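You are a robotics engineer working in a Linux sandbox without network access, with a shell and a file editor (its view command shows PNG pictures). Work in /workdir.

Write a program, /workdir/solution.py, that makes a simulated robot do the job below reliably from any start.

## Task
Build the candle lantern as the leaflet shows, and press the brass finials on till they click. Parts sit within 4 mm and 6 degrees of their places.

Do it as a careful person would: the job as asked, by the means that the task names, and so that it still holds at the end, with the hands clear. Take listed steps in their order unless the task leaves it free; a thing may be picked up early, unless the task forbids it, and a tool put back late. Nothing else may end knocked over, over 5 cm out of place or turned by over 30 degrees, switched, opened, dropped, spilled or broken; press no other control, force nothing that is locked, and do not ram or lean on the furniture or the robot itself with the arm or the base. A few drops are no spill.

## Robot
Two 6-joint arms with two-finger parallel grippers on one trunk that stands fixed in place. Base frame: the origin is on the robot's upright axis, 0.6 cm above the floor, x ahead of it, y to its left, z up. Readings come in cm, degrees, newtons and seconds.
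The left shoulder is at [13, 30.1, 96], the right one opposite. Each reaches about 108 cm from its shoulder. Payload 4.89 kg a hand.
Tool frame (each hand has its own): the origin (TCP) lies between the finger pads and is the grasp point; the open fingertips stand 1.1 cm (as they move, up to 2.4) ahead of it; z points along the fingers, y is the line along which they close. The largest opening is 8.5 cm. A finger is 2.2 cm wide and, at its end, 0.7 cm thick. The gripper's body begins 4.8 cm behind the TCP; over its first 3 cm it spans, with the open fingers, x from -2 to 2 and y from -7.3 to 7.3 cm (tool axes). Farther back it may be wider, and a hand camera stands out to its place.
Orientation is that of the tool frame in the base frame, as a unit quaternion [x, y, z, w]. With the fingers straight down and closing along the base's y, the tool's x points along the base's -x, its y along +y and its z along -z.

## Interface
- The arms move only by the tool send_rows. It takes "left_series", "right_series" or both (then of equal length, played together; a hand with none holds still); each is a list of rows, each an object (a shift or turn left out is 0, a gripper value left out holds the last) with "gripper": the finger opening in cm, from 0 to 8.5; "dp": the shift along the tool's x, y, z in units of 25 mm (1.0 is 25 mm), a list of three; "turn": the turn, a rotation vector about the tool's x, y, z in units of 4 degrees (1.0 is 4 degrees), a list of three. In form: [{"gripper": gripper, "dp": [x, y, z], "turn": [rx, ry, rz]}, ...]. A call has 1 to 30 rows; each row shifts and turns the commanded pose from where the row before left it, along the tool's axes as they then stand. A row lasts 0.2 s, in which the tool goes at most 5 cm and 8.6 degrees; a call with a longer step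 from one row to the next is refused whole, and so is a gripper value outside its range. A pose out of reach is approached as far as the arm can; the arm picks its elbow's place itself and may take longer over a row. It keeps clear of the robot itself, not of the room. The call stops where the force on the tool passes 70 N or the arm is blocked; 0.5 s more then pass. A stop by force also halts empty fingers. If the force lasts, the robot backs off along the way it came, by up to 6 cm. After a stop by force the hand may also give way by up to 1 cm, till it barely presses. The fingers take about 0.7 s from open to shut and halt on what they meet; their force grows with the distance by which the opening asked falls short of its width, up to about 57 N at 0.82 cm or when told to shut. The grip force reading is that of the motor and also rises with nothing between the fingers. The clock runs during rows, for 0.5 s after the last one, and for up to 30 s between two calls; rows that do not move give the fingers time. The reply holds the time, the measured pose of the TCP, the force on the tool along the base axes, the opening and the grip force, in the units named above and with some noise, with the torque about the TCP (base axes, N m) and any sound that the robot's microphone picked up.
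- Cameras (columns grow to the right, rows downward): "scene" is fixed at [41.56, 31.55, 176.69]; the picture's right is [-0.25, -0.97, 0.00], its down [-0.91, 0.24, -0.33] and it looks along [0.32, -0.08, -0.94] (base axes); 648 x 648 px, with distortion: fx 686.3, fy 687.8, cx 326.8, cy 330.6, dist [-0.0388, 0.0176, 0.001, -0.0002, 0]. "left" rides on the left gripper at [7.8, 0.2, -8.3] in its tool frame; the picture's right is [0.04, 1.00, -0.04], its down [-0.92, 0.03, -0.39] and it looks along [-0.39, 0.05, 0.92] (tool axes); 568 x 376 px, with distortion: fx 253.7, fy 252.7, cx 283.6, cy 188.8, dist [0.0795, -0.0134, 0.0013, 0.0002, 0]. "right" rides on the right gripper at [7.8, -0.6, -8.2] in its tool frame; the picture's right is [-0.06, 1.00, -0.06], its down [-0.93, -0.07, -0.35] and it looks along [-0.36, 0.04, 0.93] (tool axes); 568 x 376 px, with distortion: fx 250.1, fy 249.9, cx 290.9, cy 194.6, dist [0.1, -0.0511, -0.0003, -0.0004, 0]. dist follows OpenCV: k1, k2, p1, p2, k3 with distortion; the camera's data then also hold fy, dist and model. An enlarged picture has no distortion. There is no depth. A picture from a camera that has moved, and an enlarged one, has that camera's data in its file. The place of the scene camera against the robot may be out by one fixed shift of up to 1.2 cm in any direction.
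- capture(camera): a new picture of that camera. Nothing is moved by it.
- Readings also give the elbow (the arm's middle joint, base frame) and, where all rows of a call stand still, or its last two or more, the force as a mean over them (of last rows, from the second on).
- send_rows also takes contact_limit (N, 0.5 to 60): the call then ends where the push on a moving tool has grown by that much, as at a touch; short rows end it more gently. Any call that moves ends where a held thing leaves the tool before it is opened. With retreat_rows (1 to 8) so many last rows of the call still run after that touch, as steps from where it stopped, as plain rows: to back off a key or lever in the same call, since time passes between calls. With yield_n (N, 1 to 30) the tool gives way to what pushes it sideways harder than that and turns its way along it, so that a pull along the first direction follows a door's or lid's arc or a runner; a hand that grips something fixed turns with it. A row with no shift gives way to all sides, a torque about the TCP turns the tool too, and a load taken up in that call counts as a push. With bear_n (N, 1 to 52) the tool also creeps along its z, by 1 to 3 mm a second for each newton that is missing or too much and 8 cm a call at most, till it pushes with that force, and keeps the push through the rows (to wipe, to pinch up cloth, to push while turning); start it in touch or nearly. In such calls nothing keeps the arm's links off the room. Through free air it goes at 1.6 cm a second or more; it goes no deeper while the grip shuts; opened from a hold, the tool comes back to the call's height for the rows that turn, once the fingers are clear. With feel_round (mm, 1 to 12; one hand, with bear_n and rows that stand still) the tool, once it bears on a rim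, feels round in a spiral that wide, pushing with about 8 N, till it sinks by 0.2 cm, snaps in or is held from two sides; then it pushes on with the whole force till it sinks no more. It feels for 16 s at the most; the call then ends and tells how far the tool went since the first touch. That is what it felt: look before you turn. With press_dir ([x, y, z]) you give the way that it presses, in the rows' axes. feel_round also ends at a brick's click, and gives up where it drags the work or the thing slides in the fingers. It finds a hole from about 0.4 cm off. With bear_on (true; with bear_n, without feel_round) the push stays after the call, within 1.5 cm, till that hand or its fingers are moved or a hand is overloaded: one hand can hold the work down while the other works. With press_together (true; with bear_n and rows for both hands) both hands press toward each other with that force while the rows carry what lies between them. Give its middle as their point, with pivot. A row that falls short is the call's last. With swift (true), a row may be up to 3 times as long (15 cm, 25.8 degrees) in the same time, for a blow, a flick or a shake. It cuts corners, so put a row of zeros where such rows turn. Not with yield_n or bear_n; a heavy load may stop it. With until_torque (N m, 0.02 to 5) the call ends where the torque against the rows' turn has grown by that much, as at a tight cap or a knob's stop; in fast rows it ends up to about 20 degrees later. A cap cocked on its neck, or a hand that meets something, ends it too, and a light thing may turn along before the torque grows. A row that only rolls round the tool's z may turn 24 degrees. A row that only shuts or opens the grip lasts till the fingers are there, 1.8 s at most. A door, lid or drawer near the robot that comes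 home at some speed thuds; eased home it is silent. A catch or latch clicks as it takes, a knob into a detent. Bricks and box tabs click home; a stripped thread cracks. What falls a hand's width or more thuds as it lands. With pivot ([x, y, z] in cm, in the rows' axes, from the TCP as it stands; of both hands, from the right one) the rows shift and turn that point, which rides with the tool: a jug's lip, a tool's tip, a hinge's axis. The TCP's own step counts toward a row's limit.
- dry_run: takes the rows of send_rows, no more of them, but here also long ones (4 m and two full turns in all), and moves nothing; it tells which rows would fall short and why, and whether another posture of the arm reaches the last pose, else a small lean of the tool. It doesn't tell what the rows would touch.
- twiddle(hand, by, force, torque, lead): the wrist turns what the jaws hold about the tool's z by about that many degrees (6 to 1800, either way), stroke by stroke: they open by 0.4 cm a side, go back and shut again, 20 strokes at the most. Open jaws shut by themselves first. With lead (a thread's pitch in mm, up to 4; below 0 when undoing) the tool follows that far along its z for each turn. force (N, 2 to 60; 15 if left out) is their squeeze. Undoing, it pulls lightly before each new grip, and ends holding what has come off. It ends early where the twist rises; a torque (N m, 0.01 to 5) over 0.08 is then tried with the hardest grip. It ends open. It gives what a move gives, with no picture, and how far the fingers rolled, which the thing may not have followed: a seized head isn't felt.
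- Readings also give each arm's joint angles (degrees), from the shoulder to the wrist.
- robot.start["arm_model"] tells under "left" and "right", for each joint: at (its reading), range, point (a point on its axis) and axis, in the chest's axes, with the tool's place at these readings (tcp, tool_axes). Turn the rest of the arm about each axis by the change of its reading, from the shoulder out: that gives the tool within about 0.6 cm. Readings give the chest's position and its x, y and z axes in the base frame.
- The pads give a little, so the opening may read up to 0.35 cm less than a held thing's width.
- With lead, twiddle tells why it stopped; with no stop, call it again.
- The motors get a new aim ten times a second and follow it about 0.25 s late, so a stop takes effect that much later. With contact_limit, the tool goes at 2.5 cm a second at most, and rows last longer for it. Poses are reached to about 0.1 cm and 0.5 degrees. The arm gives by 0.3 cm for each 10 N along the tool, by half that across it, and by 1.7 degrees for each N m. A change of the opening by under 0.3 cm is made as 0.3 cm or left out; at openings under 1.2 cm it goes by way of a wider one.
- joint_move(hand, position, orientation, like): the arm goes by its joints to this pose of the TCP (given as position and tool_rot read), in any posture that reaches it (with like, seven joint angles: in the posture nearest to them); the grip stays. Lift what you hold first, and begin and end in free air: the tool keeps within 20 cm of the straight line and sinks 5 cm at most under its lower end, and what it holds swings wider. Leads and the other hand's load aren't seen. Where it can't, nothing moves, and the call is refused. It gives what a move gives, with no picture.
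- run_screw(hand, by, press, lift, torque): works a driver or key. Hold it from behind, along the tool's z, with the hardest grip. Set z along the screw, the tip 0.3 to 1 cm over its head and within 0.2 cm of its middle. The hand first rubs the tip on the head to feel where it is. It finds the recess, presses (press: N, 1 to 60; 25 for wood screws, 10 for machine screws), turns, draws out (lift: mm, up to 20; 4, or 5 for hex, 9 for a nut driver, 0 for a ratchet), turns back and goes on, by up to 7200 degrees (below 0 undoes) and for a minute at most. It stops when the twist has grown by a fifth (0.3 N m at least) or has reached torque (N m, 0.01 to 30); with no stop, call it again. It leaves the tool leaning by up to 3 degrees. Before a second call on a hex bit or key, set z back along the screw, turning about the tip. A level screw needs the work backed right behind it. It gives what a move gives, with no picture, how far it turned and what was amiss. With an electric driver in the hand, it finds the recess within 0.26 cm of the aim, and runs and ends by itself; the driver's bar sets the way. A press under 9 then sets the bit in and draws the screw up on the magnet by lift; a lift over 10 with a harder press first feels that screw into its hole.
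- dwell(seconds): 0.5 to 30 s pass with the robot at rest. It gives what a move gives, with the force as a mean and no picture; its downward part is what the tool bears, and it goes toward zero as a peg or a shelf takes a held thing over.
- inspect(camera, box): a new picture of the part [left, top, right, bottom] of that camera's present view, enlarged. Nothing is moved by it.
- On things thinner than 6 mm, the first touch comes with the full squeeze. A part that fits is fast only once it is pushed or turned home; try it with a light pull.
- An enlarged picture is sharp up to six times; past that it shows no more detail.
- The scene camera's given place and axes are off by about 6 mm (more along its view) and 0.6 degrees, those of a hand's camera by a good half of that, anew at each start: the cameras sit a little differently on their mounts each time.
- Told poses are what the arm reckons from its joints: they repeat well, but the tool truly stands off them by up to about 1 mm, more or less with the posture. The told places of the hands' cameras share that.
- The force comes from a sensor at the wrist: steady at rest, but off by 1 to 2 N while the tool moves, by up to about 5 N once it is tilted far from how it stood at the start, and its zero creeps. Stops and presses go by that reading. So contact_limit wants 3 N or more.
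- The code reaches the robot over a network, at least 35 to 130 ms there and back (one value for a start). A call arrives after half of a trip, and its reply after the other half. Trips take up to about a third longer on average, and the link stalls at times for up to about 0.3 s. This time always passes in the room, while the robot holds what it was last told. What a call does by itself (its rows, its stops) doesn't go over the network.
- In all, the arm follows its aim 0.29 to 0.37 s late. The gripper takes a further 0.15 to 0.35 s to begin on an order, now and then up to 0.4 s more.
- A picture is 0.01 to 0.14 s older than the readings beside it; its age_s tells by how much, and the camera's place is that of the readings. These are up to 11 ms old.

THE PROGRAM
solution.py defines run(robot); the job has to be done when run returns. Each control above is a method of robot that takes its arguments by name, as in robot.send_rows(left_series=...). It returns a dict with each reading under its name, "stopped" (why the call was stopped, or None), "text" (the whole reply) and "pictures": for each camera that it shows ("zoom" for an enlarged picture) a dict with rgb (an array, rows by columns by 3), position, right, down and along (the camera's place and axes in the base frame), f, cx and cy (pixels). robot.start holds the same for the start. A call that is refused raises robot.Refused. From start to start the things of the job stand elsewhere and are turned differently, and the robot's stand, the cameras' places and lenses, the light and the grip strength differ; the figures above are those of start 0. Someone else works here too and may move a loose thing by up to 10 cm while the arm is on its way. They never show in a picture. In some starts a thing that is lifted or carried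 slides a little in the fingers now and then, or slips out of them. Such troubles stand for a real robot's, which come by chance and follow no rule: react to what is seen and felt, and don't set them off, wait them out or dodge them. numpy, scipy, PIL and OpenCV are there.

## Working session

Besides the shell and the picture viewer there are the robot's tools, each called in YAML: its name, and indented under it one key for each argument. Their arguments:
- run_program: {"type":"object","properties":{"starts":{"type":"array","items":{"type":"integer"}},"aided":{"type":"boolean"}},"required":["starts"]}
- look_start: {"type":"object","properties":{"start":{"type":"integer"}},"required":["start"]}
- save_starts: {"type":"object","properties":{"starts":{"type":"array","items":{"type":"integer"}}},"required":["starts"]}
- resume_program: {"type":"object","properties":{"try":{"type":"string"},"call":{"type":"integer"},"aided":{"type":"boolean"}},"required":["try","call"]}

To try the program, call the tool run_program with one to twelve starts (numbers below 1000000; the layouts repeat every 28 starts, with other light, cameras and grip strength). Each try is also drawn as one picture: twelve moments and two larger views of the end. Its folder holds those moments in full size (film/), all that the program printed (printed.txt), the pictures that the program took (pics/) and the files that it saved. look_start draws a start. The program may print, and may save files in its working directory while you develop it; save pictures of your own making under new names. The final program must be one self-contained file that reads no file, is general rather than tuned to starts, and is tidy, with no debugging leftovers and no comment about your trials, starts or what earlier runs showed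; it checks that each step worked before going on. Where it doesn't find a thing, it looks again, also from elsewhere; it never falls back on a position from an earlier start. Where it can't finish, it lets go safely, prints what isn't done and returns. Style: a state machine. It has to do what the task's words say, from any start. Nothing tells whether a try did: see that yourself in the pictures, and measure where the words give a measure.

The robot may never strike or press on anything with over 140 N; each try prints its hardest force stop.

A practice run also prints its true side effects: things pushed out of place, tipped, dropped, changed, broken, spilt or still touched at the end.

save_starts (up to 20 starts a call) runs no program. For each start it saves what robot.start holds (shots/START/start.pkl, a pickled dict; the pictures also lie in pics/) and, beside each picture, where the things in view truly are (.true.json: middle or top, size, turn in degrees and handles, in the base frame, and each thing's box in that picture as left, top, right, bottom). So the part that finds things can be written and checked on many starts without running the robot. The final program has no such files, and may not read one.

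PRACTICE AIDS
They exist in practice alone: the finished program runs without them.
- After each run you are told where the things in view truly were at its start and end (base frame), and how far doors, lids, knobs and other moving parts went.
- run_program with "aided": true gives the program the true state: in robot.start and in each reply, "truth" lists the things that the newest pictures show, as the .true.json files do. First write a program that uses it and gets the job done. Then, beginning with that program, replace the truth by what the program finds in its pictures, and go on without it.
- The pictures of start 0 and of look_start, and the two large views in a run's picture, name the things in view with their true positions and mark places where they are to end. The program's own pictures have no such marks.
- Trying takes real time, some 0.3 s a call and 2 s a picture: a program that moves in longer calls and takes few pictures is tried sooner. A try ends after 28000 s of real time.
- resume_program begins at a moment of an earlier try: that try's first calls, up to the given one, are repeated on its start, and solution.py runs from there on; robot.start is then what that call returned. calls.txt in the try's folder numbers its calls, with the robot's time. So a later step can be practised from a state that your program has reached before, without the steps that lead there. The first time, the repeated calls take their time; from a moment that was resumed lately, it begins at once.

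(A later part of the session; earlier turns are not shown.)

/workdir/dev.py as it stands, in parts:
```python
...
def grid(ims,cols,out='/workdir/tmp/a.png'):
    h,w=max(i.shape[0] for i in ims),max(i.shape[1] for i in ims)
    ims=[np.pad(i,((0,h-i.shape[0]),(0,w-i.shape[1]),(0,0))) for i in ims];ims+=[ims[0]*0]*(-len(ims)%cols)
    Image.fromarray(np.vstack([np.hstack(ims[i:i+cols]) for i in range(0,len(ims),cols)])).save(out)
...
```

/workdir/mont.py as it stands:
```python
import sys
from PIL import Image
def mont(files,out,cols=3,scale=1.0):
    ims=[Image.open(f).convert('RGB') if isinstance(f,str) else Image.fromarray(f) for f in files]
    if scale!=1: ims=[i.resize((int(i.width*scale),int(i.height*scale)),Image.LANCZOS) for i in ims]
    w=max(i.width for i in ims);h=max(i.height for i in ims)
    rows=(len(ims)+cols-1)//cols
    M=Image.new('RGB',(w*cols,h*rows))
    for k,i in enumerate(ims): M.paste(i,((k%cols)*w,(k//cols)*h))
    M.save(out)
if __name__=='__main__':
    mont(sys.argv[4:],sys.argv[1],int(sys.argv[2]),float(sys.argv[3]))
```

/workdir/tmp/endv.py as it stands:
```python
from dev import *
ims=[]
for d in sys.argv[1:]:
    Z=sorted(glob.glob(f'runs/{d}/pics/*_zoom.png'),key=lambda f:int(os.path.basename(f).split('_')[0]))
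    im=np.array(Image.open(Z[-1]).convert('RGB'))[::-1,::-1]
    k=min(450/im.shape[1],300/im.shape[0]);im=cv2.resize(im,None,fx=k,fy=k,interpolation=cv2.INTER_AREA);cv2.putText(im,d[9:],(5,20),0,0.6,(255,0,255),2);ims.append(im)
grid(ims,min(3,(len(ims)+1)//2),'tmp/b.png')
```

View /workdir/tmp/b.png

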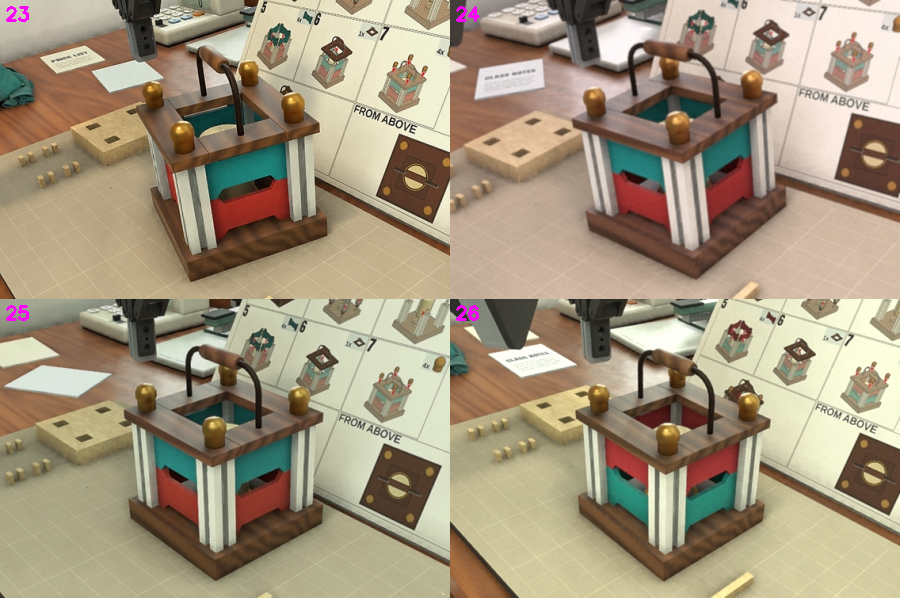

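View /workdir/runs/040_start48/film.png

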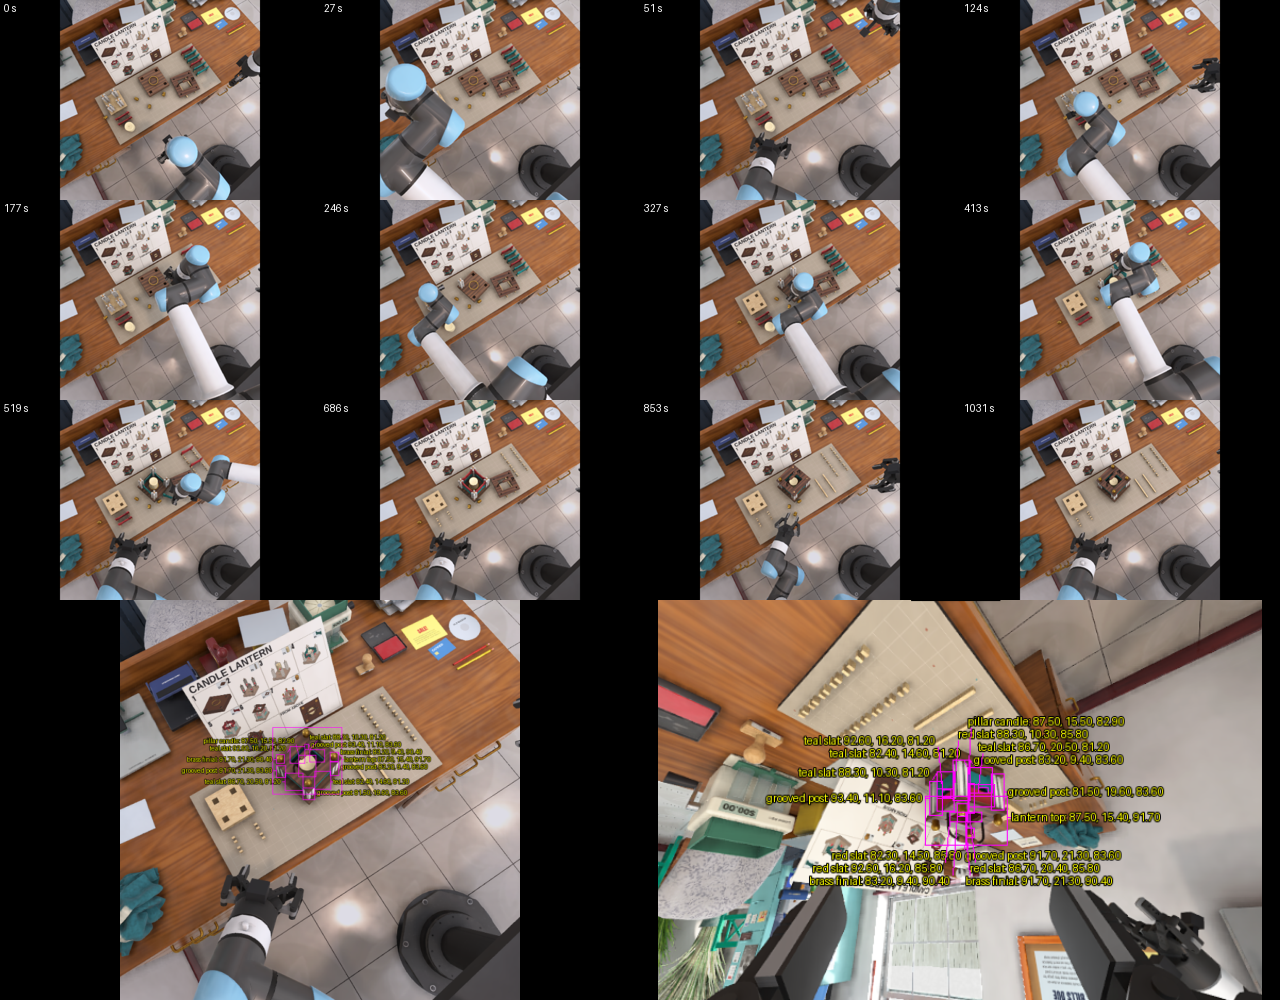

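```bash
cd /workdir && ./py tmp/endv.py 040_start55 040_start46 040_start47 040_start48 040_start49; ls runs/040_start48 runs/040_start48/film; cat runs/040_start48/printed.txt; head -5 runs/040_start48/calls.txt; ls runs/040_start48/pics | wc -l
```

```text
runs/040_start48:
calls.txt
film
film.png
pics
printed.txt
solution.py

runs/040_start48/film:
00_0s.png
01_27s.png
02_51s.png
03_124s.png
04_177s.png
05_246s.png
06_327s.png
07_413s.png
08_519s.png
09_686s.png
10_853s.png
11_1031s.png
pick: the finial is not where it was
pick: the finial is not where it was
The lantern is built, and all four finials clicked.
1 0.1 s inspect
2 2.8 s send_rows
3 6.2 s send_rows
4 6.2 s inspect
5 6.3 s inspect
358
```

View /workdir/tmp/b.png

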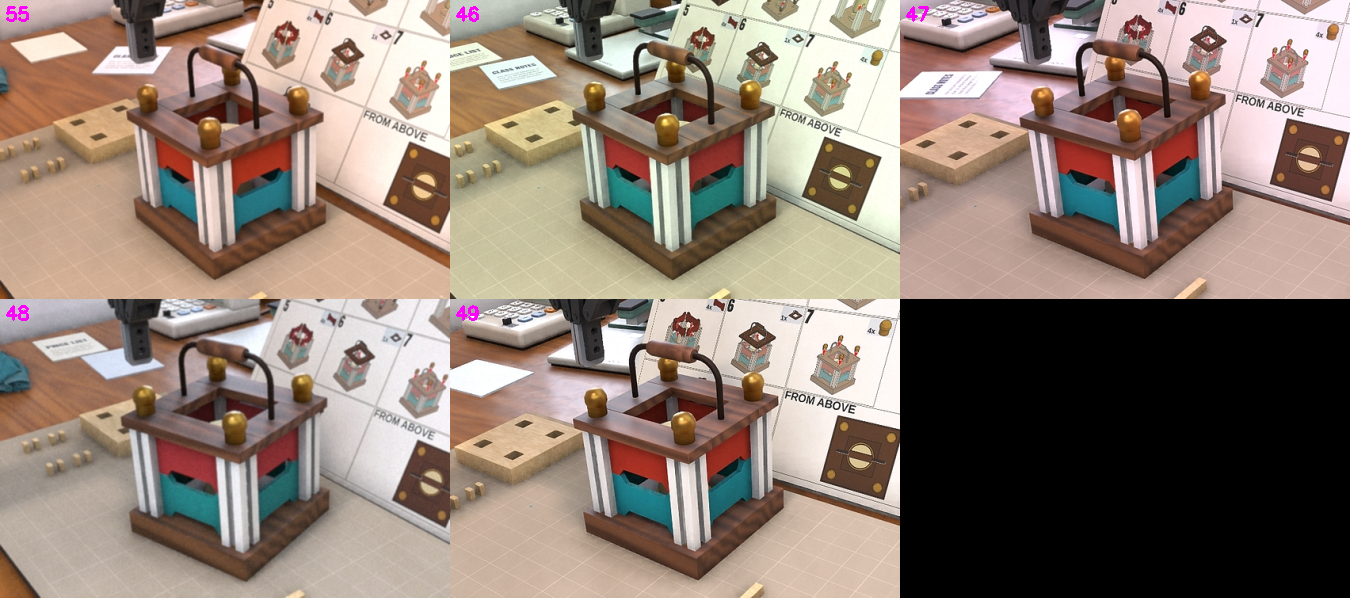

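```bash
cd /workdir && cat > tmp/f48.py <<'E'
from dev import *
ims=[]
for f in sorted(glob.glob('runs/040_start48/film/*.png')):
    im=np.array(Image.open(f).convert('RGB'));s=im.shape[0]/648
    im=im[int(190*s):int(370*s),int(200*s):int(400*s)]
    im=cv2.resize(im,(330,297),interpolation=cv2.INTER_CUBIC);cv2.putText(im,os.path.basename(f),(5,20),0,0.6,(255,0,255),2);ims.append(im)
grid(ims,4,'tmp/b.png')
E
./py tmp/f48.py
```

```text
(no output)
```

View /workdir/tmp/b.png

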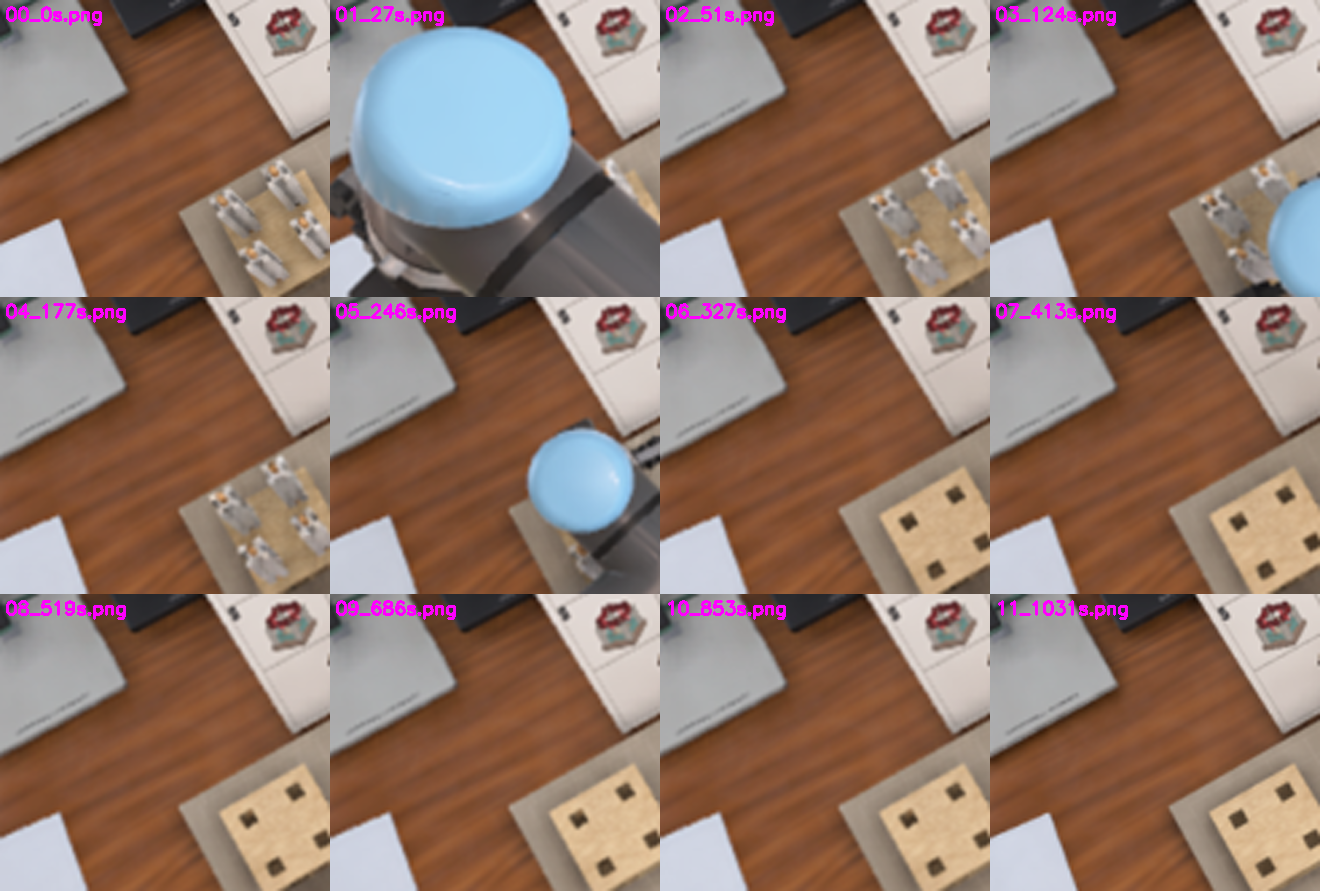

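```bash
cd /workdir && cat > tmp/f48.py <<'E'
from dev import *
ims=[]
for f in sorted(glob.glob('runs/040_start48/film/*.png')):
    im=np.array(Image.open(f).convert('RGB'));s=im.shape[0]/200
    im=im[int(58*s):int(112*s),int(125*s):int(185*s)]
    im=cv2.resize(im,(330,297),interpolation=cv2.INTER_CUBIC);cv2.putText(im,os.path.basename(f),(5,20),0,0.6,(255,0,255),2);ims.append(im)
grid(ims,4,'tmp/b.png')
E
./py tmp/f48.py
```

```text
(no output)
```

View /workdir/tmp/b.png

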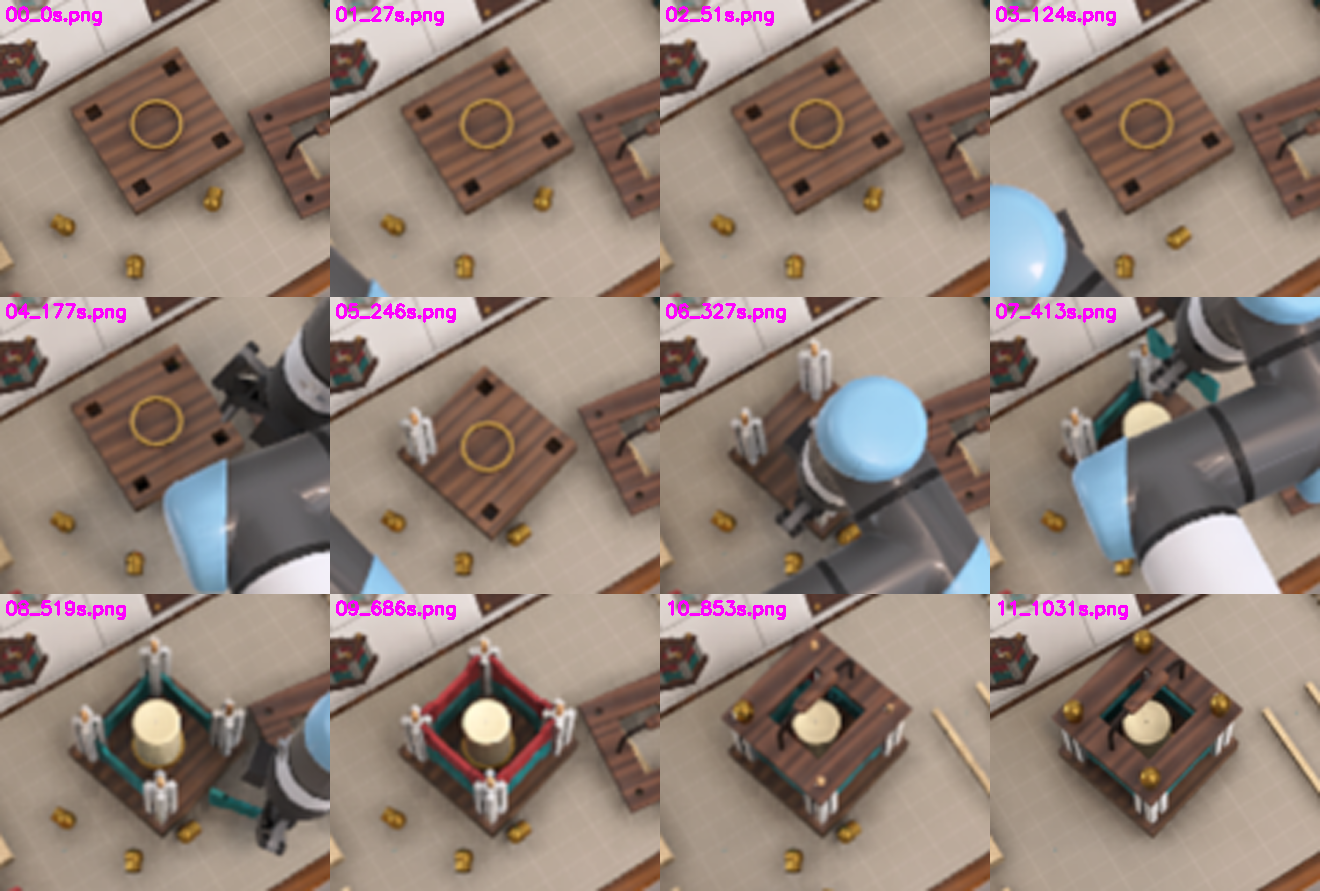

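```bash
cd /workdir && awk '$2>165 && $2<250' runs/040_start48/calls.txt | tr '\n' ';'; echo; ls runs/040_start48/pics | grep png | sort -n | head -70 | tr '\n' ' '; sed -n '/^class Job/,$p' solution.py
```

```text
74 167.0 s send_rows;75 167.1 s inspect;76 170.7 s send_rows;77 170.7 s inspect;78 172.5 s send_rows;79 176.9 s send_rows;80 176.9 s inspect;81 203.4 s send_rows;82 203.5 s inspect;83 204.7 s send_rows;84 206.4 s send_rows;85 208.8 s send_rows;86 211.2 s send_rows;87 212.5 s send_rows;88 213.8 s send_rows;89 213.8 s inspect;90 218.7 s send_rows;91 218.7 s inspect;92 220.0 s send_rows;93 223.7 s send_rows;94 225.2 s send_rows;95 226.9 s send_rows;96 229.3 s send_rows;97 229.4 s inspect;98 229.4 s inspect;99 230.9 s send_rows;100 233.9 s send_rows;101 235.2 s send_rows;102 237.4 s send_rows;103 237.4 s inspect;104 237.5 s inspect;105 241.1 s send_rows;106 241.2 s inspect;107 242.4 s send_rows;108 245.9 s send_rows;109 248.1 s send_rows;110 249.8 s send_rows;
000_left.png 000_right.png 000_scene.png 001_zoom.png 005_zoom.png 006_zoom.png 010_zoom.png 011_zoom.png 013_zoom.png 014_zoom.png 017_zoom.png 018_zoom.png 019_zoom.png 020_zoom.png 021_zoom.png 022_zoom.png 025_zoom.png 027_zoom.png 029_zoom.png 032_zoom.png 034_zoom.png 036_zoom.png 039_zoom.png 041_zoom.png 045_zoom.png 048_zoom.png 050_zoom.png 052_zoom.png 055_zoom.png 057_zoom.png 058_zoom.png 059_zoom.png 060_zoom.png 064_zoom.png 068_zoom.png 070_zoom.png 073_zoom.png 075_zoom.png 077_zoom.png 081_zoom.png 083_zoom.png 086_zoom.png 087_zoom.png 088_zoom.png 091_zoom.png 093_zoom.png 097_zoom.png 100_zoom.png 107_zoom.png 110_zoom.png 116_zoom.png 117_zoom.png 123_zoom.png 124_zoom.png 126_zoom.png 133_zoom.png 134_zoom.png 141_zoom.png 142_zoom.png 144_zoom.png 151_zoom.png 152_zoom.png 157_zoom.png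 158_zoom.png 161_zoom.png 167_zoom.png 168_zoom.png 174_zoom.png 175_zoom.png 177_zoom.png class Job:
    """The state machine that builds the lantern."""

    PATIENCE = 8  # setbacks in a row
    MOVES = 30    # moves planned without a part going in
    NUDGES = 4    # likewise
    PRESSES = 3   # tries to make one finial click

    def __init__(self, robot):
        self.cell = Cell(robot)
        self.todo = None       # the leaflet's steps that are left
        self.unclicked = {}    # the finials that sit loose on their pegs, and how often each was pressed
        self.pick_hold = self.put_hold = None
        self.step = None       # the step that the present move completes, if it does
        self.set_aside = []
        self.setbacks = 0      # since a part last went in
        self.moves = 0         # likewise
        self.nudges = 0        # likewise
        self.misses = 0        # since the last pick
        self.old_clicks = 0    # those heard before the newest part was put on

    def run(self):
        state = State.CALIBRATE
        while state is not State.END:
            try:
                state = getattr(self, state.name.lower())()
            except (Setback, ValueError, cv2.error) as setback:  # the latter two: a picture gave nothing to go on
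                print(f"{state.name.lower()}: {setback}")
                self.setbacks += 1
                state = State.RECOVER if self.setbacks <= self.PATIENCE else State.FINISH

    @property
    def arm(self):
        return self.put_hold.arm

    @property
    def holding(self):
        return any(arm.load for arm in self.cell.arms.values())

    @property
    def clicks(self):
        return sum(arm.clicks for arm in self.cell.arms.values())

    @property
    def next_steps(self):
        return [step for step in self.todo if step.kind == self.todo[0].kind]

    @property
    def whim(self):
        """After a setback, some chance enters the choice of grips, so that a bad one is not tried over and over."""
        return 8.0 * max(self.setbacks - 1, 0)

    def calibrate(self):
        cell = self.cell
        first_sight(cell)
        arm = calibrate(cell, self.setbacks)
        cell.park(arm)
        onlookers = ("scene", cell.other(arm).name)
        for camera in onlookers:
            if not calibrate_onlooker(cell, camera):
                raise Setback(f"the {camera} camera does not show the base")
        cell.onlookers, self.setbacks = onlookers, 0
        return State.READ_LEAFLET

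    def read_leaflet(self):
        cell = self.cell
        views = look_at_leaflet(cell, self.setbacks)
        leaflet = find_leaflet(cell, views)
        tiers = leaflet and (read_tiers(leaflet, views[:1]) or read_tiers(leaflet, views))
        if not tiers:
            raise Setback("the leaflet could not be read")
        cell.fixtures = [leaflet]
        self.todo, self.setbacks = leaflet_steps(cell.kit, tiers), 0
        return State.SURVEY

    def survey(self):
        take_stock(self.cell, self.todo, self.setbacks)
        self.tick_off()
        return State.PREPARE

    def tick_off(self):
        """Counts a loose part as built in if it sits in one of the next places. Returns whether one does."""
        cell = self.cell
        for step, part in itertools.product(self.next_steps, cell.loose):
            if part.kind == step.kind and is_seated(part, cell.base.T @ step.seat):
                part.T = cell.base.T @ step.seat
                cell.loose.remove(part)
                cell.built.append(part)
                if part.kind == "finial":
                    self.unclicked[part] = 0
                self.todo = [other for other in self.todo if other is not step]
                self.setbacks = self.moves = self.nudges = 0
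                return True
        return False

    def prepare(self):
        """Before the first post goes in: draws the base within reach, and clears the parts that it would hem in."""
        cell = self.cell
        if len(cell.built) > 1:
            return State.PLAN
        place, in_way = base_place(cell, self.todo)
        for part in itertools.chain(in_way, hemmed_in(cell, place, self.todo)):
            if self.begin_aside(part):
                return State.PICK
        if place is not cell.base.T and not in_way:
            here = Spot(cell.base.T, 0.0, part=cell.base)
            if self.begin(Planner(cell, "base", [here], [Spot(place, 0.0)], whim=self.whim).first_move()):
                return State.PICK
        return State.PLAN

    def begin(self, move, step=None, goal=None):
        if self.moves >= self.MOVES:
            raise Setback("too many moves have led nowhere")
        if move is not None:
            self.moves += 1
            self.pick_hold, self.put_hold = move[0], move[-1]
            self.step = step if self.put_hold.spot is goal else None
        return move is not None

    def begin_aside(self, part):
        """Looks for a way to put a part aside, unless that has been done with it several times."""
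        if self.set_aside.count(part) > 2 or not self.begin(move_aside(self.cell, part, self.whim)):
            return False
        self.set_aside.append(part)
        return True

    def begin_step(self, starts, held=None):
        """Looks for a way to bring a part to one of the next places."""
        for step in self.next_steps[:2 + self.setbacks]:
            goal = seat_of(self.cell.base.T, step)
            if self.begin(Planner(self.cell, step.kind, starts, [goal], held, self.whim).first_move(), step, goal):
                return True
        return False

    def plan(self):
        """Plans the next move toward the leaflet's next step; a part that is in the way is dealt with first."""
        cell = self.cell
        if any(count < self.PRESSES for count in self.unclicked.values()):
            return State.PRESS
        if not self.todo:
            return State.FINISH
        kind = self.todo[0].kind
        strays = [part for part in cell.loose if lies_on_base(cell, part)]
        parts = [part for part in strays or cell.loose if part.kind == kind]
        if not parts and not strays:
            raise Setback(f"no {NAMES[kind]} is to be seen")
        if parts and self.begin_step([spot_of(cell, part) for part in parts]):
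            return State.PICK
        stuck = list(strays or parts)
        for part in stuck:
            if (strays or part not in parts) and self.begin_aside(part):
                return State.PICK
            stuck += [other for other in blockers(cell, part) if other not in stuck]
        return State.NUDGE

    def nudge(self):
        """Pushes a part into the open if, after a second look, it still lies too near something to be gripped."""
        cell, kind = self.cell, self.todo[0].kind
        cell.misgrips.clear()
        for part in cell.loose if self.setbacks and self.nudges < self.NUDGES else ():
            if part.kind == kind and (stroke := nudge_stroke(cell, part)):
                self.nudges += 1
                push_along(cell, *stroke)
                cell.loose.remove(part)
                return State.SURVEY
        raise Setback(f"there is no way to bring a {NAMES[kind]} to its place")

    def pick(self):
        """Measures the part from close by, grips it and lifts it free."""
        cell, (arm, spot, grip, T, opening) = self.cell, self.pick_hold
        part, before = spot.part, spot.part.T
        cell.take_up(arm, [T, self.put_hold.T])
        cell.travel(arm, standoff(T, grip), opening)
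        sight_part(cell, arm, part)
        T = part.T @ inv(before) @ T
        if not alike(T, self.pick_hold.T, 0.3, 4):
            return State.PREPARE
        cell.misgrips.append(T)
        close_on(arm, T, grip, part)
        cell.misgrips.clear()
        if part is cell.base:
            return State.SLIDE
        cell.loose.remove(part)
        part.T = inv(arm.at) @ T @ inv(grip.T)
        arm.load, self.misses = part, 0
        glide(arm, shifted(T, spot.lead * EZ), 0.8)
        return State.CARRY

    def slide(self):
        """Draws the bare base over the mat."""
        arm, grip, start = self.arm, self.put_hold.grip, self.arm.at
        try:
            creep(arm, shifted(self.put_hold.T, (arm.aim[2, 3] - self.put_hold.T[2, 3]) * EZ), limit=2 * TOUCH)
        finally:
            put_lantern(self.cell, arm.at @ inv(start) @ self.cell.base.T)
            let_go(arm, grip, self.put_hold.opening)
        sight_part(self.cell, arm, self.cell.base)
        return State.PLAN

    def target(self):
        """The tool pose that puts the load, as it sits in the fingers, at its spot."""
        arm, spot, grip, T, _ = self.put_hold
        now = seat_of(self.cell.base.T, self.step).T if self.step else spot.T
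        return now @ inv(spot.T) @ T @ inv(grip.T) @ inv(arm.load.T)

    def carry(self):
        """Brings the load over its spot and measures it there."""
        cell, arm, lead = self.cell, self.arm, self.put_hold.spot.lead
        for _ in range(3):
            before = self.target()
            cell.travel(arm, arm.kin.nearest(shifted(before, (lead + 2) * EZ)))
            sight_load(cell, arm, self.step is not None)
            if not alike(self.put_hold.T, self.target(), 1.5, 8):
                return State.REPLAN
            if alike(before, self.target(), 0.6, 5):
                return State.PUT
        raise Setback(f"the {NAMES[arm.load.kind]} keeps sliding in the fingers")

    def put(self):
        """Lowers the load into its place, or onto a bare place, and lets go."""
        cell, (arm, spot, grip, _, opening) = self.cell, self.put_hold
        part, T, self.old_clicks = arm.load, self.target(), self.clicks
        entry = shifted(T, spot.lead * EZ)
        glide(arm, entry)
        (insert if self.step else creep)(arm, shifted(T, -0.05 * EZ))
        if arm.at[2, 3] - T[2, 3] > 0.55:
            glide(arm, entry)
            raise Setback(f"the {NAMES[part.kind]} did not go in")
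        part.T, arm.load = arm.at @ part.T, None
        let_go(arm, grip, opening)
        if self.step:
            return State.CHECK
        part.T = self.put_hold.T @ inv(grip.T)
        part.rest = Rest(lifts=(outline([part])[:, 2].min() - cell.table,) * 2)
        cell.loose.append(part)
        return State.SURVEY if self.misses else State.PREPARE

    def check(self):
        """Looks whether the part sits in its place; if not, it counts as loose again."""
        self.cell.loose.append(sight_seated(self.cell, self.arm, self.step))
        if not self.tick_off():
            raise Setback(f"the {NAMES[self.step.kind]} does not sit right")
        return State.PLAN

    def press(self):
        """Presses a finial home with the shut fingertips. An easy one may have clicked as it was put on."""
        cell = self.cell
        finial = min(self.unclicked, key=self.unclicked.get)
        arm, T = press_pose(cell, finial, 10.0 * self.unclicked[finial])
        self.unclicked[finial] += 1
        before = finial.middle
        cell.go(arm, shifted(T, 2.5 * EZ), 0)
        sight_lantern(cell, arm, finial, cell.built)
        press_home(arm, shifted(T, finial.middle - before))
        if self.clicks == self.old_clicks:
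            raise Setback("the finial did not click")
        del self.unclicked[finial]
        return State.PLAN

    def recover(self):
        """Goes back as far as the setback calls for."""
        cell = self.cell
        if not cell.onlookers:
            return State.CALIBRATE
        if self.todo is None:
            return State.READ_LEAFLET
        self.misses += 1
        if self.holding and self.misses == 1:
            find_lantern(cell, [cell.look(camera, cell.patch((-20, 14), (-20, 20))) for camera in cell.lenses])
            return State.CARRY
        for arm in cell.arms.values():
            lift_clear(cell, arm)
        if self.holding:
            return State.REPLAN if self.misses == 2 else State.SET_DOWN
        return State.SURVEY

    def replan(self):
        """Plans anew from the grip as it is now: to the part's place or, after setbacks, back onto the mat."""
        load = self.arm.load
        held = self.arm, grip_at(load.solid, inv(load.T), self.put_hold.grip.width)
        onward = self.misses < 2 and load.kind == self.todo[0].kind and self.begin_step([], held)
        if onward or self.begin(move_aside(self.cell, load, self.whim, held)):
            self.cell.take_up(self.arm, [self.put_hold.T])
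            return State.CARRY
        return State.SET_DOWN

    def set_down(self):
        set_down(self.cell, self.arm)
        return State.SURVEY

    def finish(self):
        """Lets go of what is held, takes the hands clear and tells what is not done."""
        cell = self.cell
        for arm in sorted(cell.arms.values(), key=lambda a: gap(a.at, cell.mat)[0]) if cell.built else ():
            with contextlib.suppress(Setback):
                if arm.load:
                    lift_clear(cell, arm)
                    set_down(cell, arm)
            with contextlib.suppress(Setback):
                lift_clear(cell, arm)
                cell.park(arm)
        if self.todo is None:
            print("Not done: no part of the lantern has been put in.")
            return State.END
        counts = collections.Counter(step.kind for step in self.todo)
        left = [f"{count} x {NAMES[kind]} not put in" for kind, count in counts.items()]
        left += [f"{len(self.unclicked)} x finial not heard to click"] * bool(self.unclicked)
        print(f"Not done: {', '.join(left)}." if left else "The lantern is built, and all four finials clicked.")
        return State.END


def run(robot):
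    Job(robot).run()
```

```bash
cd /workdir && sed -n '/^def base_place/,/^def /p' solution.py; cat > tmp/f48.py <<'E'
from dev import *
ims=[]
for n in (77,81,83,86,87,88,91,93):
    im=np.array(Image.open(f'runs/040_start48/pics/{n:03d}_zoom.png').convert('RGB'))
    k=min(300/im.shape[1],240/im.shape[0]);im=cv2.resize(im,None,fx=k,fy=k,interpolation=cv2.INTER_AREA);cv2.putText(im,str(n),(5,20),0,0.6,(255,0,255),2);ims.append(im)
grid(ims,4,'tmp/b.png')
E
./py tmp/f48.py
```

```text
def base_place(cell, steps):
    """A pose near the base's own at which all slats are within reach, and the loose parts in the way there."""
    kind = steps[5].kind
    entries = np.array([shifted(s.seat, (s.lead + 1) * EZ) for s in steps if s.kind == kind])
    easy = np.array([g.T for g in grips(cell.kit, kind) if g.T[2, 2] < -0.94 and g.cost < 6])
    tools = (entries[:, None, None] @ symmetries(kind)[[0, 3]] @ easy[:, None]).reshape(len(entries), -1, 4, 4)
    start, points, options = cell.base.T, probes(cell.base.solid), []
    for shift, toward, yaw in itertools.product((0, 1.5, 3, 4.2), range(90, 271, 30), (0, -8, 8, -16, 16, -24, 24)):
        T = start @ pose(rot(EZ, toward) @ EX * shift, rot(EZ, yaw))
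        strain = np.min([arm.kin.strain(T @ tools).min(1) for arm in cell.arms.values()], axis=0).max()
        if strain < np.inf:
            if not shift and not yaw:
                return start, []
            swept = np.vstack([apply(P, points) for P in line(start, T, 1.5, 8)])
            in_way = [part for part in cell.loose if clearance(swept, 0.0, [part]) < 0.4]
            options.append((3 * strain + 1.5 * shift + 0.6 * abs(yaw) + 40 * len(in_way), T, in_way))
    return min(options, key=lambda option: option[0])[1:] if options else (start, [])


def hemmed_in(cell, base, steps):
```

View /workdir/tmp/b.png

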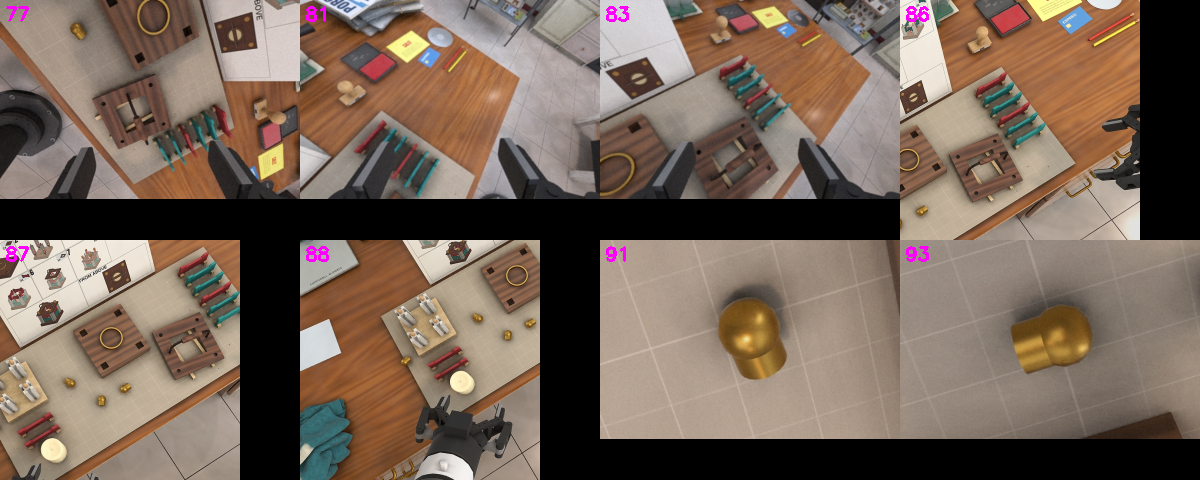

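```bash
cd /workdir && sed -i 's/(77,81,83,86,87,88,91,93)/(97,100,107,110,116,117,123,124)/' tmp/f48.py && ./py tmp/f48.py; cmp solution.py tmp/solution_v11.py && echo same
```

```text
same
```

View /workdir/tmp/b.png

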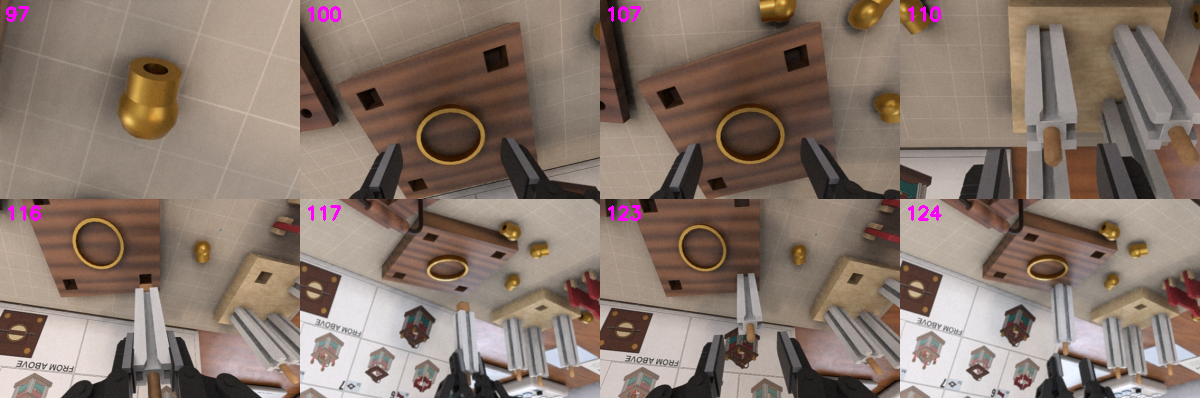

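run_program:
  starts: [83,50,51,52,53]

```text
start 83: the program ran to its end; ended at 1236 s after 588 calls; force stops 0; side effects: none; picture: runs/041_start83/film.png
truly, at the start (base frame, cm): grooved post middle [91.4, 44.7, 82.8], turned 87.0 degrees; grooved post middle [91.1, 39.0, 82.8], turned 87.0 degrees; grooved post middle [85.3, 44.9, 82.8], turned 87.0 degrees; grooved post middle [85.0, 39.3, 82.8], turned 87.0 degrees; teal slat middle [78.2, -11.1, 78.5], turned 87.0 degrees; teal slat middle [84.6, -11.4, 78.5], turned 87.0 degrees; teal slat middle [81.4, -11.3, 78.5], turned -93.0 degrees; teal slat middle [79.0, 42.4, 78.5], turned 87.0 degrees; red slat middle [87.8, -11.6, 78.5], turned 87.0 degrees; red slat middle [75.0, -10.9, 78.5], turned -93.0 degrees; red slat middle [91.0, -11.7, 78.5], turned 87.0 degrees; red slat middle [75.8, 42.6, 78.5], turned 87.0 degrees; pillar candle middle [67.5, 20.0, 80.0], turned 61.0 degrees; lantern top middle [73.8, 1.8, 80.7], turned 81.0 degrees; brass finial middle [88.8, 32.4, 77.3], turned -59.0 degrees; brass finial middle [82.9, 28.1, 77.3], turned 150.0 degrees
truly, at the end (base frame, cm): grooved post middle [81.8, 21.7, 83.0], turned -3.0 degrees; grooved post middle [91.5, 21.3, 83.0], turned 88.0 degrees; grooved post middle [81.3, 11.9, 83.0], turned -3.0 degrees; grooved post middle [91.1, 11.5, 83.0], turned 87.0 degrees; teal slat middle [91.3, 16.4, 80.7], turned 88.0 degrees; teal slat middle [81.5, 16.8, 80.7], turned 88.0 degrees; teal slat middle [86.6, 21.5, 80.7], turned -2.0 degrees; teal slat middle [86.2, 11.7, 80.7], turned -2.0 degrees; red slat middle [86.7, 21.5, 85.0], turned 178.0 degrees; red slat middle [91.3, 16.4, 85.0], turned -92.0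 degrees; red slat middle [81.5, 16.8, 85.0], turned -93.0 degrees; red slat middle [86.2, 11.7, 85.0], turned -2.0 degrees; pillar candle middle [86.5, 16.6, 82.3], turned -24.0 degrees; lantern top middle [86.4, 16.6, 90.7], turned 88.0 degrees; brass finial middle [81.8, 21.7, 89.4], turned -52.0 degrees; brass finial middle [81.3, 11.9, 89.4], turned -150.0 degrees
pick: the candle is not where it was
pick: the part slipped out of the fingers
check: the finial is not seen in its place
The lantern is built, and all four finials clicked.

start 50: the program ran to its end; ended at 1008 s after 478 calls; force stops 0; side effects: none; picture: runs/041_start50/film.png
truly, at the start (base frame, cm): grooved post middle [99.4, 42.1, 84.0], turned -10.0 degrees; grooved post middle [98.3, 36.3, 84.0], turned 80.0 degrees; grooved post middle [93.1, 43.2, 84.0], turned -105.0 degrees; grooved post middle [92.1, 37.4, 84.0], turned 80.0 degrees; teal slat middle [78.4, -13.4, 79.5], turned 80.0 degrees; teal slat middle [91.4, -15.8, 79.5], turned -100.0 degrees; teal slat middle [72.5, -13.4, 79.5], turned 93.0 degrees; teal slat middle [83.1, 42.0, 79.5], turned -100.0 degrees; red slat middle [84.9, -14.6, 79.5], turned 80.0 degrees; red slat middle [87.9, 39.7, 79.5], turned -101.0 degrees; red slat middle [86.9, -14.7, 79.5], turned -102.0 degrees; red slat middle [81.7, -14.0, 79.5], turned 80.0 degrees; pillar candle middle [73.9, 36.7, 81.1], turned -160.0 degrees; lantern top middle [73.7, 1.5, 81.8], turned -134.0 degrees; brass finial middle [98.8, 27.3, 78.3], turned -159.0 degrees; brass finial middle [87.8, 25.8, 78.3], turned 142.0 degrees
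truly, at the end (base frame, cm): grooved post middle [80.7, 19.2, 84.2], turned 5.0 degrees; grooved post middle [81.7, 9.1, 84.2], turned 96.0 degrees; grooved post middle [91.8, 10.0, 84.2], turned -175.0 degrees; grooved post middle [90.8, 20.1, 84.2], turned 96.0 degrees; teal slat middle [85.8, 19.7, 81.8], turned -175.0 degrees; teal slat middle [81.2, 14.1, 81.8], turned -85.0 degrees; teal slat middle [91.3, 15.1, 81.8], turned 95.0 degrees; teal slat middle [86.7, 9.6, 81.8], turned -175.0 degrees; red slat middle [85.8, 19.6, 86.3], turned -175.0 degrees; red slat middle [91.3, 15.1, 86.3], turned 95.0 degrees; red slat middle [81.2, 14.1, 86.3], turned -85.0 degrees; red slat middle [86.7, 9.5, 86.3], turned -175.0 degrees; pillar candle middle [86.3, 14.6, 83.4], turned -172.0 degrees; lantern top middle [86.3, 14.6, 92.1], turned 95.0 degrees; brass finial middle [80.7, 19.2, 90.8], turned 105.0 degrees; brass finial middle [81.7, 9.1, 90.8], turned 112.0 degrees
pick: the finial is not where it was
pick: the red slat is not where it was
The lantern is built, and all four finials clicked.

start 51: the program ran to its end; ended at 827 s after 416 calls; force stops 0; side effects: none; picture: runs/041_start51/film.png
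truly, at the start (base frame, cm): grooved post middle [97.1, 28.8, 82.8], turned 77.0 degrees; grooved post middle [95.9, 23.2, 82.8], turned 77.0 degrees; grooved post middle [91.0, 30.2, 82.8], turned 77.0 degrees; grooved post middle [89.7, 24.5, 82.8], turned 77.0 degrees; red slat middle [83.3, 30.6, 78.4], turned 79.0 degrees; red slat middle [80.4, -26.6, 78.4], turned -103.0 degrees; red slat middle [74.0, -25.2, 78.4], turned 77.0 degrees; red slat middle [87.0, -26.8, 78.4], turned -105.0 degrees; teal slat middle [83.7, -27.4, 78.4], turned -103.0 degrees; teal slat middle [77.2, -25.9, 78.4], turned -103.0 degrees; teal slat middle [70.8, -24.5, 78.4], turned 77.0 degrees; teal slat middle [78.9, 29.9, 78.4], turned 78.0 degrees; pillar candle middle [73.4, 29.1, 79.9], turned -170.0 degrees; lantern top middle [71.5, -9.7, 80.6], turned -165.0 degrees; brass finial middle [94.8, 16.9, 77.2], turned 78.0 degrees; brass finial middle [79.6, 15.7, 77.2], turned -27.0 degrees
truly, at the end (base frame, cm): grooved post middle [85.2, 8.5, 83.0], turned 62.0 degrees; grooved post middle [94.1, 3.7, 83.0], turned 62.0 degrees; grooved post middle [80.5, -0.4, 83.0], turned -28.0 degrees; grooved post middle [89.4, -5.2, 83.0], turned 62.0 degrees; red slat middle [85.0, -2.8, 80.7], turned -28.0 degrees; red slat middle [82.8, 4.0, 80.7], turned 62.0 degrees; red slat middle [89.6, 6.1, 80.7], turned 152.0 degrees; red slat middle [91.8, -0.7, 80.7], turned 62.0 degrees; teal slat middle [91.7, -0.7, 85.1], turned 62.0 degrees; teal slat middle [82.8, 4.0, 85.1], turned 62.0 degrees; teal slat middle [89.6, 6.1, 85.1], turned 152.0 degrees; teal slat middle [84.9, -2.8, 85.1], turned -28.0 degrees; pillar candle middle [87.3, 1.7, 82.3], turned 162.0 degrees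; lantern top middle [87.3, 1.7, 90.9], turned 62.0 degrees; brass finial middle [80.5, -0.4, 89.6], turned 138.0 degrees; brass finial middle [94.1, 3.7, 89.6], turned 84.0 degrees
The lantern is built, and all four finials clicked.

start 52: the program ran to its end; ended at 797 s after 416 calls; force stops 0; side effects: none; picture: runs/041_start52/film.png
truly, at the start (base frame, cm): grooved post middle [90.4, 43.0, 83.6], turned -87.0 degrees; grooved post middle [90.2, 37.3, 83.6], turned -4.0 degrees; grooved post middle [84.2, 43.2, 83.6], turned 88.0 degrees; grooved post middle [84.0, 37.5, 83.6], turned 88.0 degrees; red slat middle [90.8, -13.5, 79.3], turned -92.0 degrees; red slat middle [77.8, -14.6, 79.3], turned 91.0 degrees; red slat middle [78.0, 40.6, 79.3], turned 88.0 degrees; red slat middle [74.8, -13.0, 79.3], turned -92.0 degrees; teal slat middle [87.6, -13.4, 79.3], turned -92.0 degrees; teal slat middle [84.4, -13.3, 79.3], turned 88.0 degrees; teal slat middle [72.3, 40.9, 79.3], turned -95.0 degrees; teal slat middle [81.2, -13.2, 79.3], turned 88.0 degrees; pillar candle middle [68.2, 20.1, 80.8], turned -162.0 degrees; lantern top middle [72.2, 1.5, 81.5], turned -163.0 degrees; brass finial middle [92.6, 29.1, 78.2], turned -65.0 degrees; brass finial middle [76.3, 25.2, 78.2], turned 178.0 degrees
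truly, at the end (base frame, cm): grooved post middle [81.1, 19.9, 83.8], turned 178.0 degrees; grooved post middle [90.5, 9.7, 83.8], turned -2.0 degrees; grooved post middle [80.7, 10.0, 83.8], turned -2.0 degrees; grooved post middle [90.9, 19.5, 83.8], turned 88.0 degrees; red slat middle [80.9, 15.0, 81.6], turned -92.0 degrees; red slat middle [90.7, 14.6, 81.6], turned 88.0 degrees; red slat middle [85.6, 9.9, 81.6], turned -2.0 degrees; red slat middle [86.0, 19.7, 81.6], turned -2.0 degrees; teal slat middle [80.9, 14.9, 85.9], turned 88.0 degrees; teal slat middle [86.0, 19.7, 85.9], turned 178.0 degrees; teal slat middle [90.7, 14.6, 85.9], turned 88.0 degrees; teal slat middle [85.7, 9.8, 85.9], turned 178.0 degrees; pillar candle middle [85.8, 14.8, 83.1], turned -164.0 degrees; lantern top middle [85.8, 14.8, 91.5], turned 88.0 degrees; brass finial middle [90.9, 19.5, 90.3], turned 127.0 degrees; brass finial middle [80.7, 10.0, 90.3], turned 141.0 degrees
The lantern is built, and all four finials clicked.

start 53: the program ran to its end; ended at 1355 s after 640 calls; force stops 0; side effects: none; picture: runs/041_start53/film.png
truly, at the start (base frame, cm): grooved post middle [85.7, 49.6, 84.8], turned 90.0 degrees; grooved post middle [85.9, 43.8, 84.8], turned 92.0 degrees; grooved post middle [79.3, 49.4, 84.8], turned 92.0 degrees; grooved post middle [79.5, 43.6, 84.8], turned 92.0 degrees; red slat middle [89.9, -8.5, 80.3], turned -88.0 degrees; red slat middle [83.3, -8.7, 80.3], turned -88.0 degrees; red slat middle [75.7, -7.3, 80.3], turned 103.0 degrees; red slat middle [86.6, -8.6, 80.3], turned -88.0 degrees; teal slat middle [68.1, 44.6, 80.3], turned 96.0 degrees; teal slat middle [78.6, -10.9, 80.3], turned 90.0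 degrees; teal slat middle [72.2, -7.8, 80.3], turned 95.0 degrees; teal slat middle [73.1, 46.3, 80.3], turned 92.0 degrees; pillar candle middle [62.8, 49.2, 81.9], turned 168.0 degrees; lantern top middle [71.0, 4.8, 82.6], turned 92.0 degrees; brass finial middle [84.0, 54.5, 79.1], turned 114.0 degrees; brass finial middle [73.0, 32.0, 79.3], turned -160.0 degrees
truly, at the end (base frame, cm): grooved post middle [77.6, 15.3, 84.9], turned 2.0 degrees; grooved post middle [87.5, 25.6, 84.9], turned 92.0 degrees; grooved post middle [77.4, 25.4, 84.9], turned 2.0 degrees; grooved post middle [87.7, 15.5, 84.9], turned 91.0 degrees; red slat middle [82.4, 25.5, 82.6], turned 2.0 degrees; red slat middle [82.6, 15.4, 82.6], turned 2.0 degrees; red slat middle [87.6, 20.6, 82.6], turned 92.0 degrees; red slat middle [77.5, 20.3, 82.6], turned -89.0 degrees; teal slat middle [82.7, 15.4, 87.1], turned 2.0 degrees; teal slat middle [82.4, 25.5, 87.1], turned -178.0 degrees; teal slat middle [77.5, 20.3, 87.1], turned 91.0 degrees; teal slat middle [87.6, 20.6, 87.1], turned -89.0 degrees; pillar candle middle [82.6, 20.4, 84.2], turned 72.0 degrees; lantern top middle [82.5, 20.5, 92.9], turned 92.0 degrees; brass finial middle [77.6, 15.3, 91.6], turned 127.0 degrees; brass finial middle [87.5, 25.6, 91.6], turned -133.0 degrees
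carry: the part slipped out of the fingers
carry: the part slipped out of the fingers
carry: the part slipped out of the fingers
pick: the part slipped out of the fingers
pick: the fingers touched something on their way to the finial
The lantern is built, and all four finials clicked.
```

```bash
cd /workdir && ./py tmp/endv.py 041_start83 041_start50 041_start51 041_start52 041_start53; cmp solution.py runs/041_start53/solution.py && cmp solution.py runs/040_start55/solution.py && echo same; sed -n 1,40p solution.py
```

```text
same
"""Builds the candle lantern of the leaflet: posts, candle, two tiers of slats, top, finials.

Lengths are in cm, angles in degrees, poses are 4 x 4 matrices in the robot's base frame.
"""
import collections
import contextlib
import copy
import enum
import functools
import itertools
import math

import cv2
import numpy as np
from numpy.linalg import inv
from scipy import ndimage
from scipy.spatial import ConvexHull
from scipy.spatial.transform import Rotation

HANDS = ("left", "right")
SLATS = ("teal", "red")
ROUND = ("candle", "finial")
NAMES = dict(base="base", post="post", candle="candle", teal="teal slat", red="red slat", top="top", finial="finial")
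MAT_THICKNESS = 1.1
FLANK, TALLEST = 44, 36  # other things may stand from so far to the side of the base on, and be so tall
EX, EY, EZ = np.eye(3)


# ---------------------------------------------------------------- poses

def unit(v):
    v = np.asarray(v, float)
    return v / np.maximum(np.linalg.norm(v, axis=-1, keepdims=True), 1e-12)


def rot(axis, degrees):
    return cv2.Rodrigues(unit(axis) * math.radians(degrees))[0]


def rotvec(R):
```

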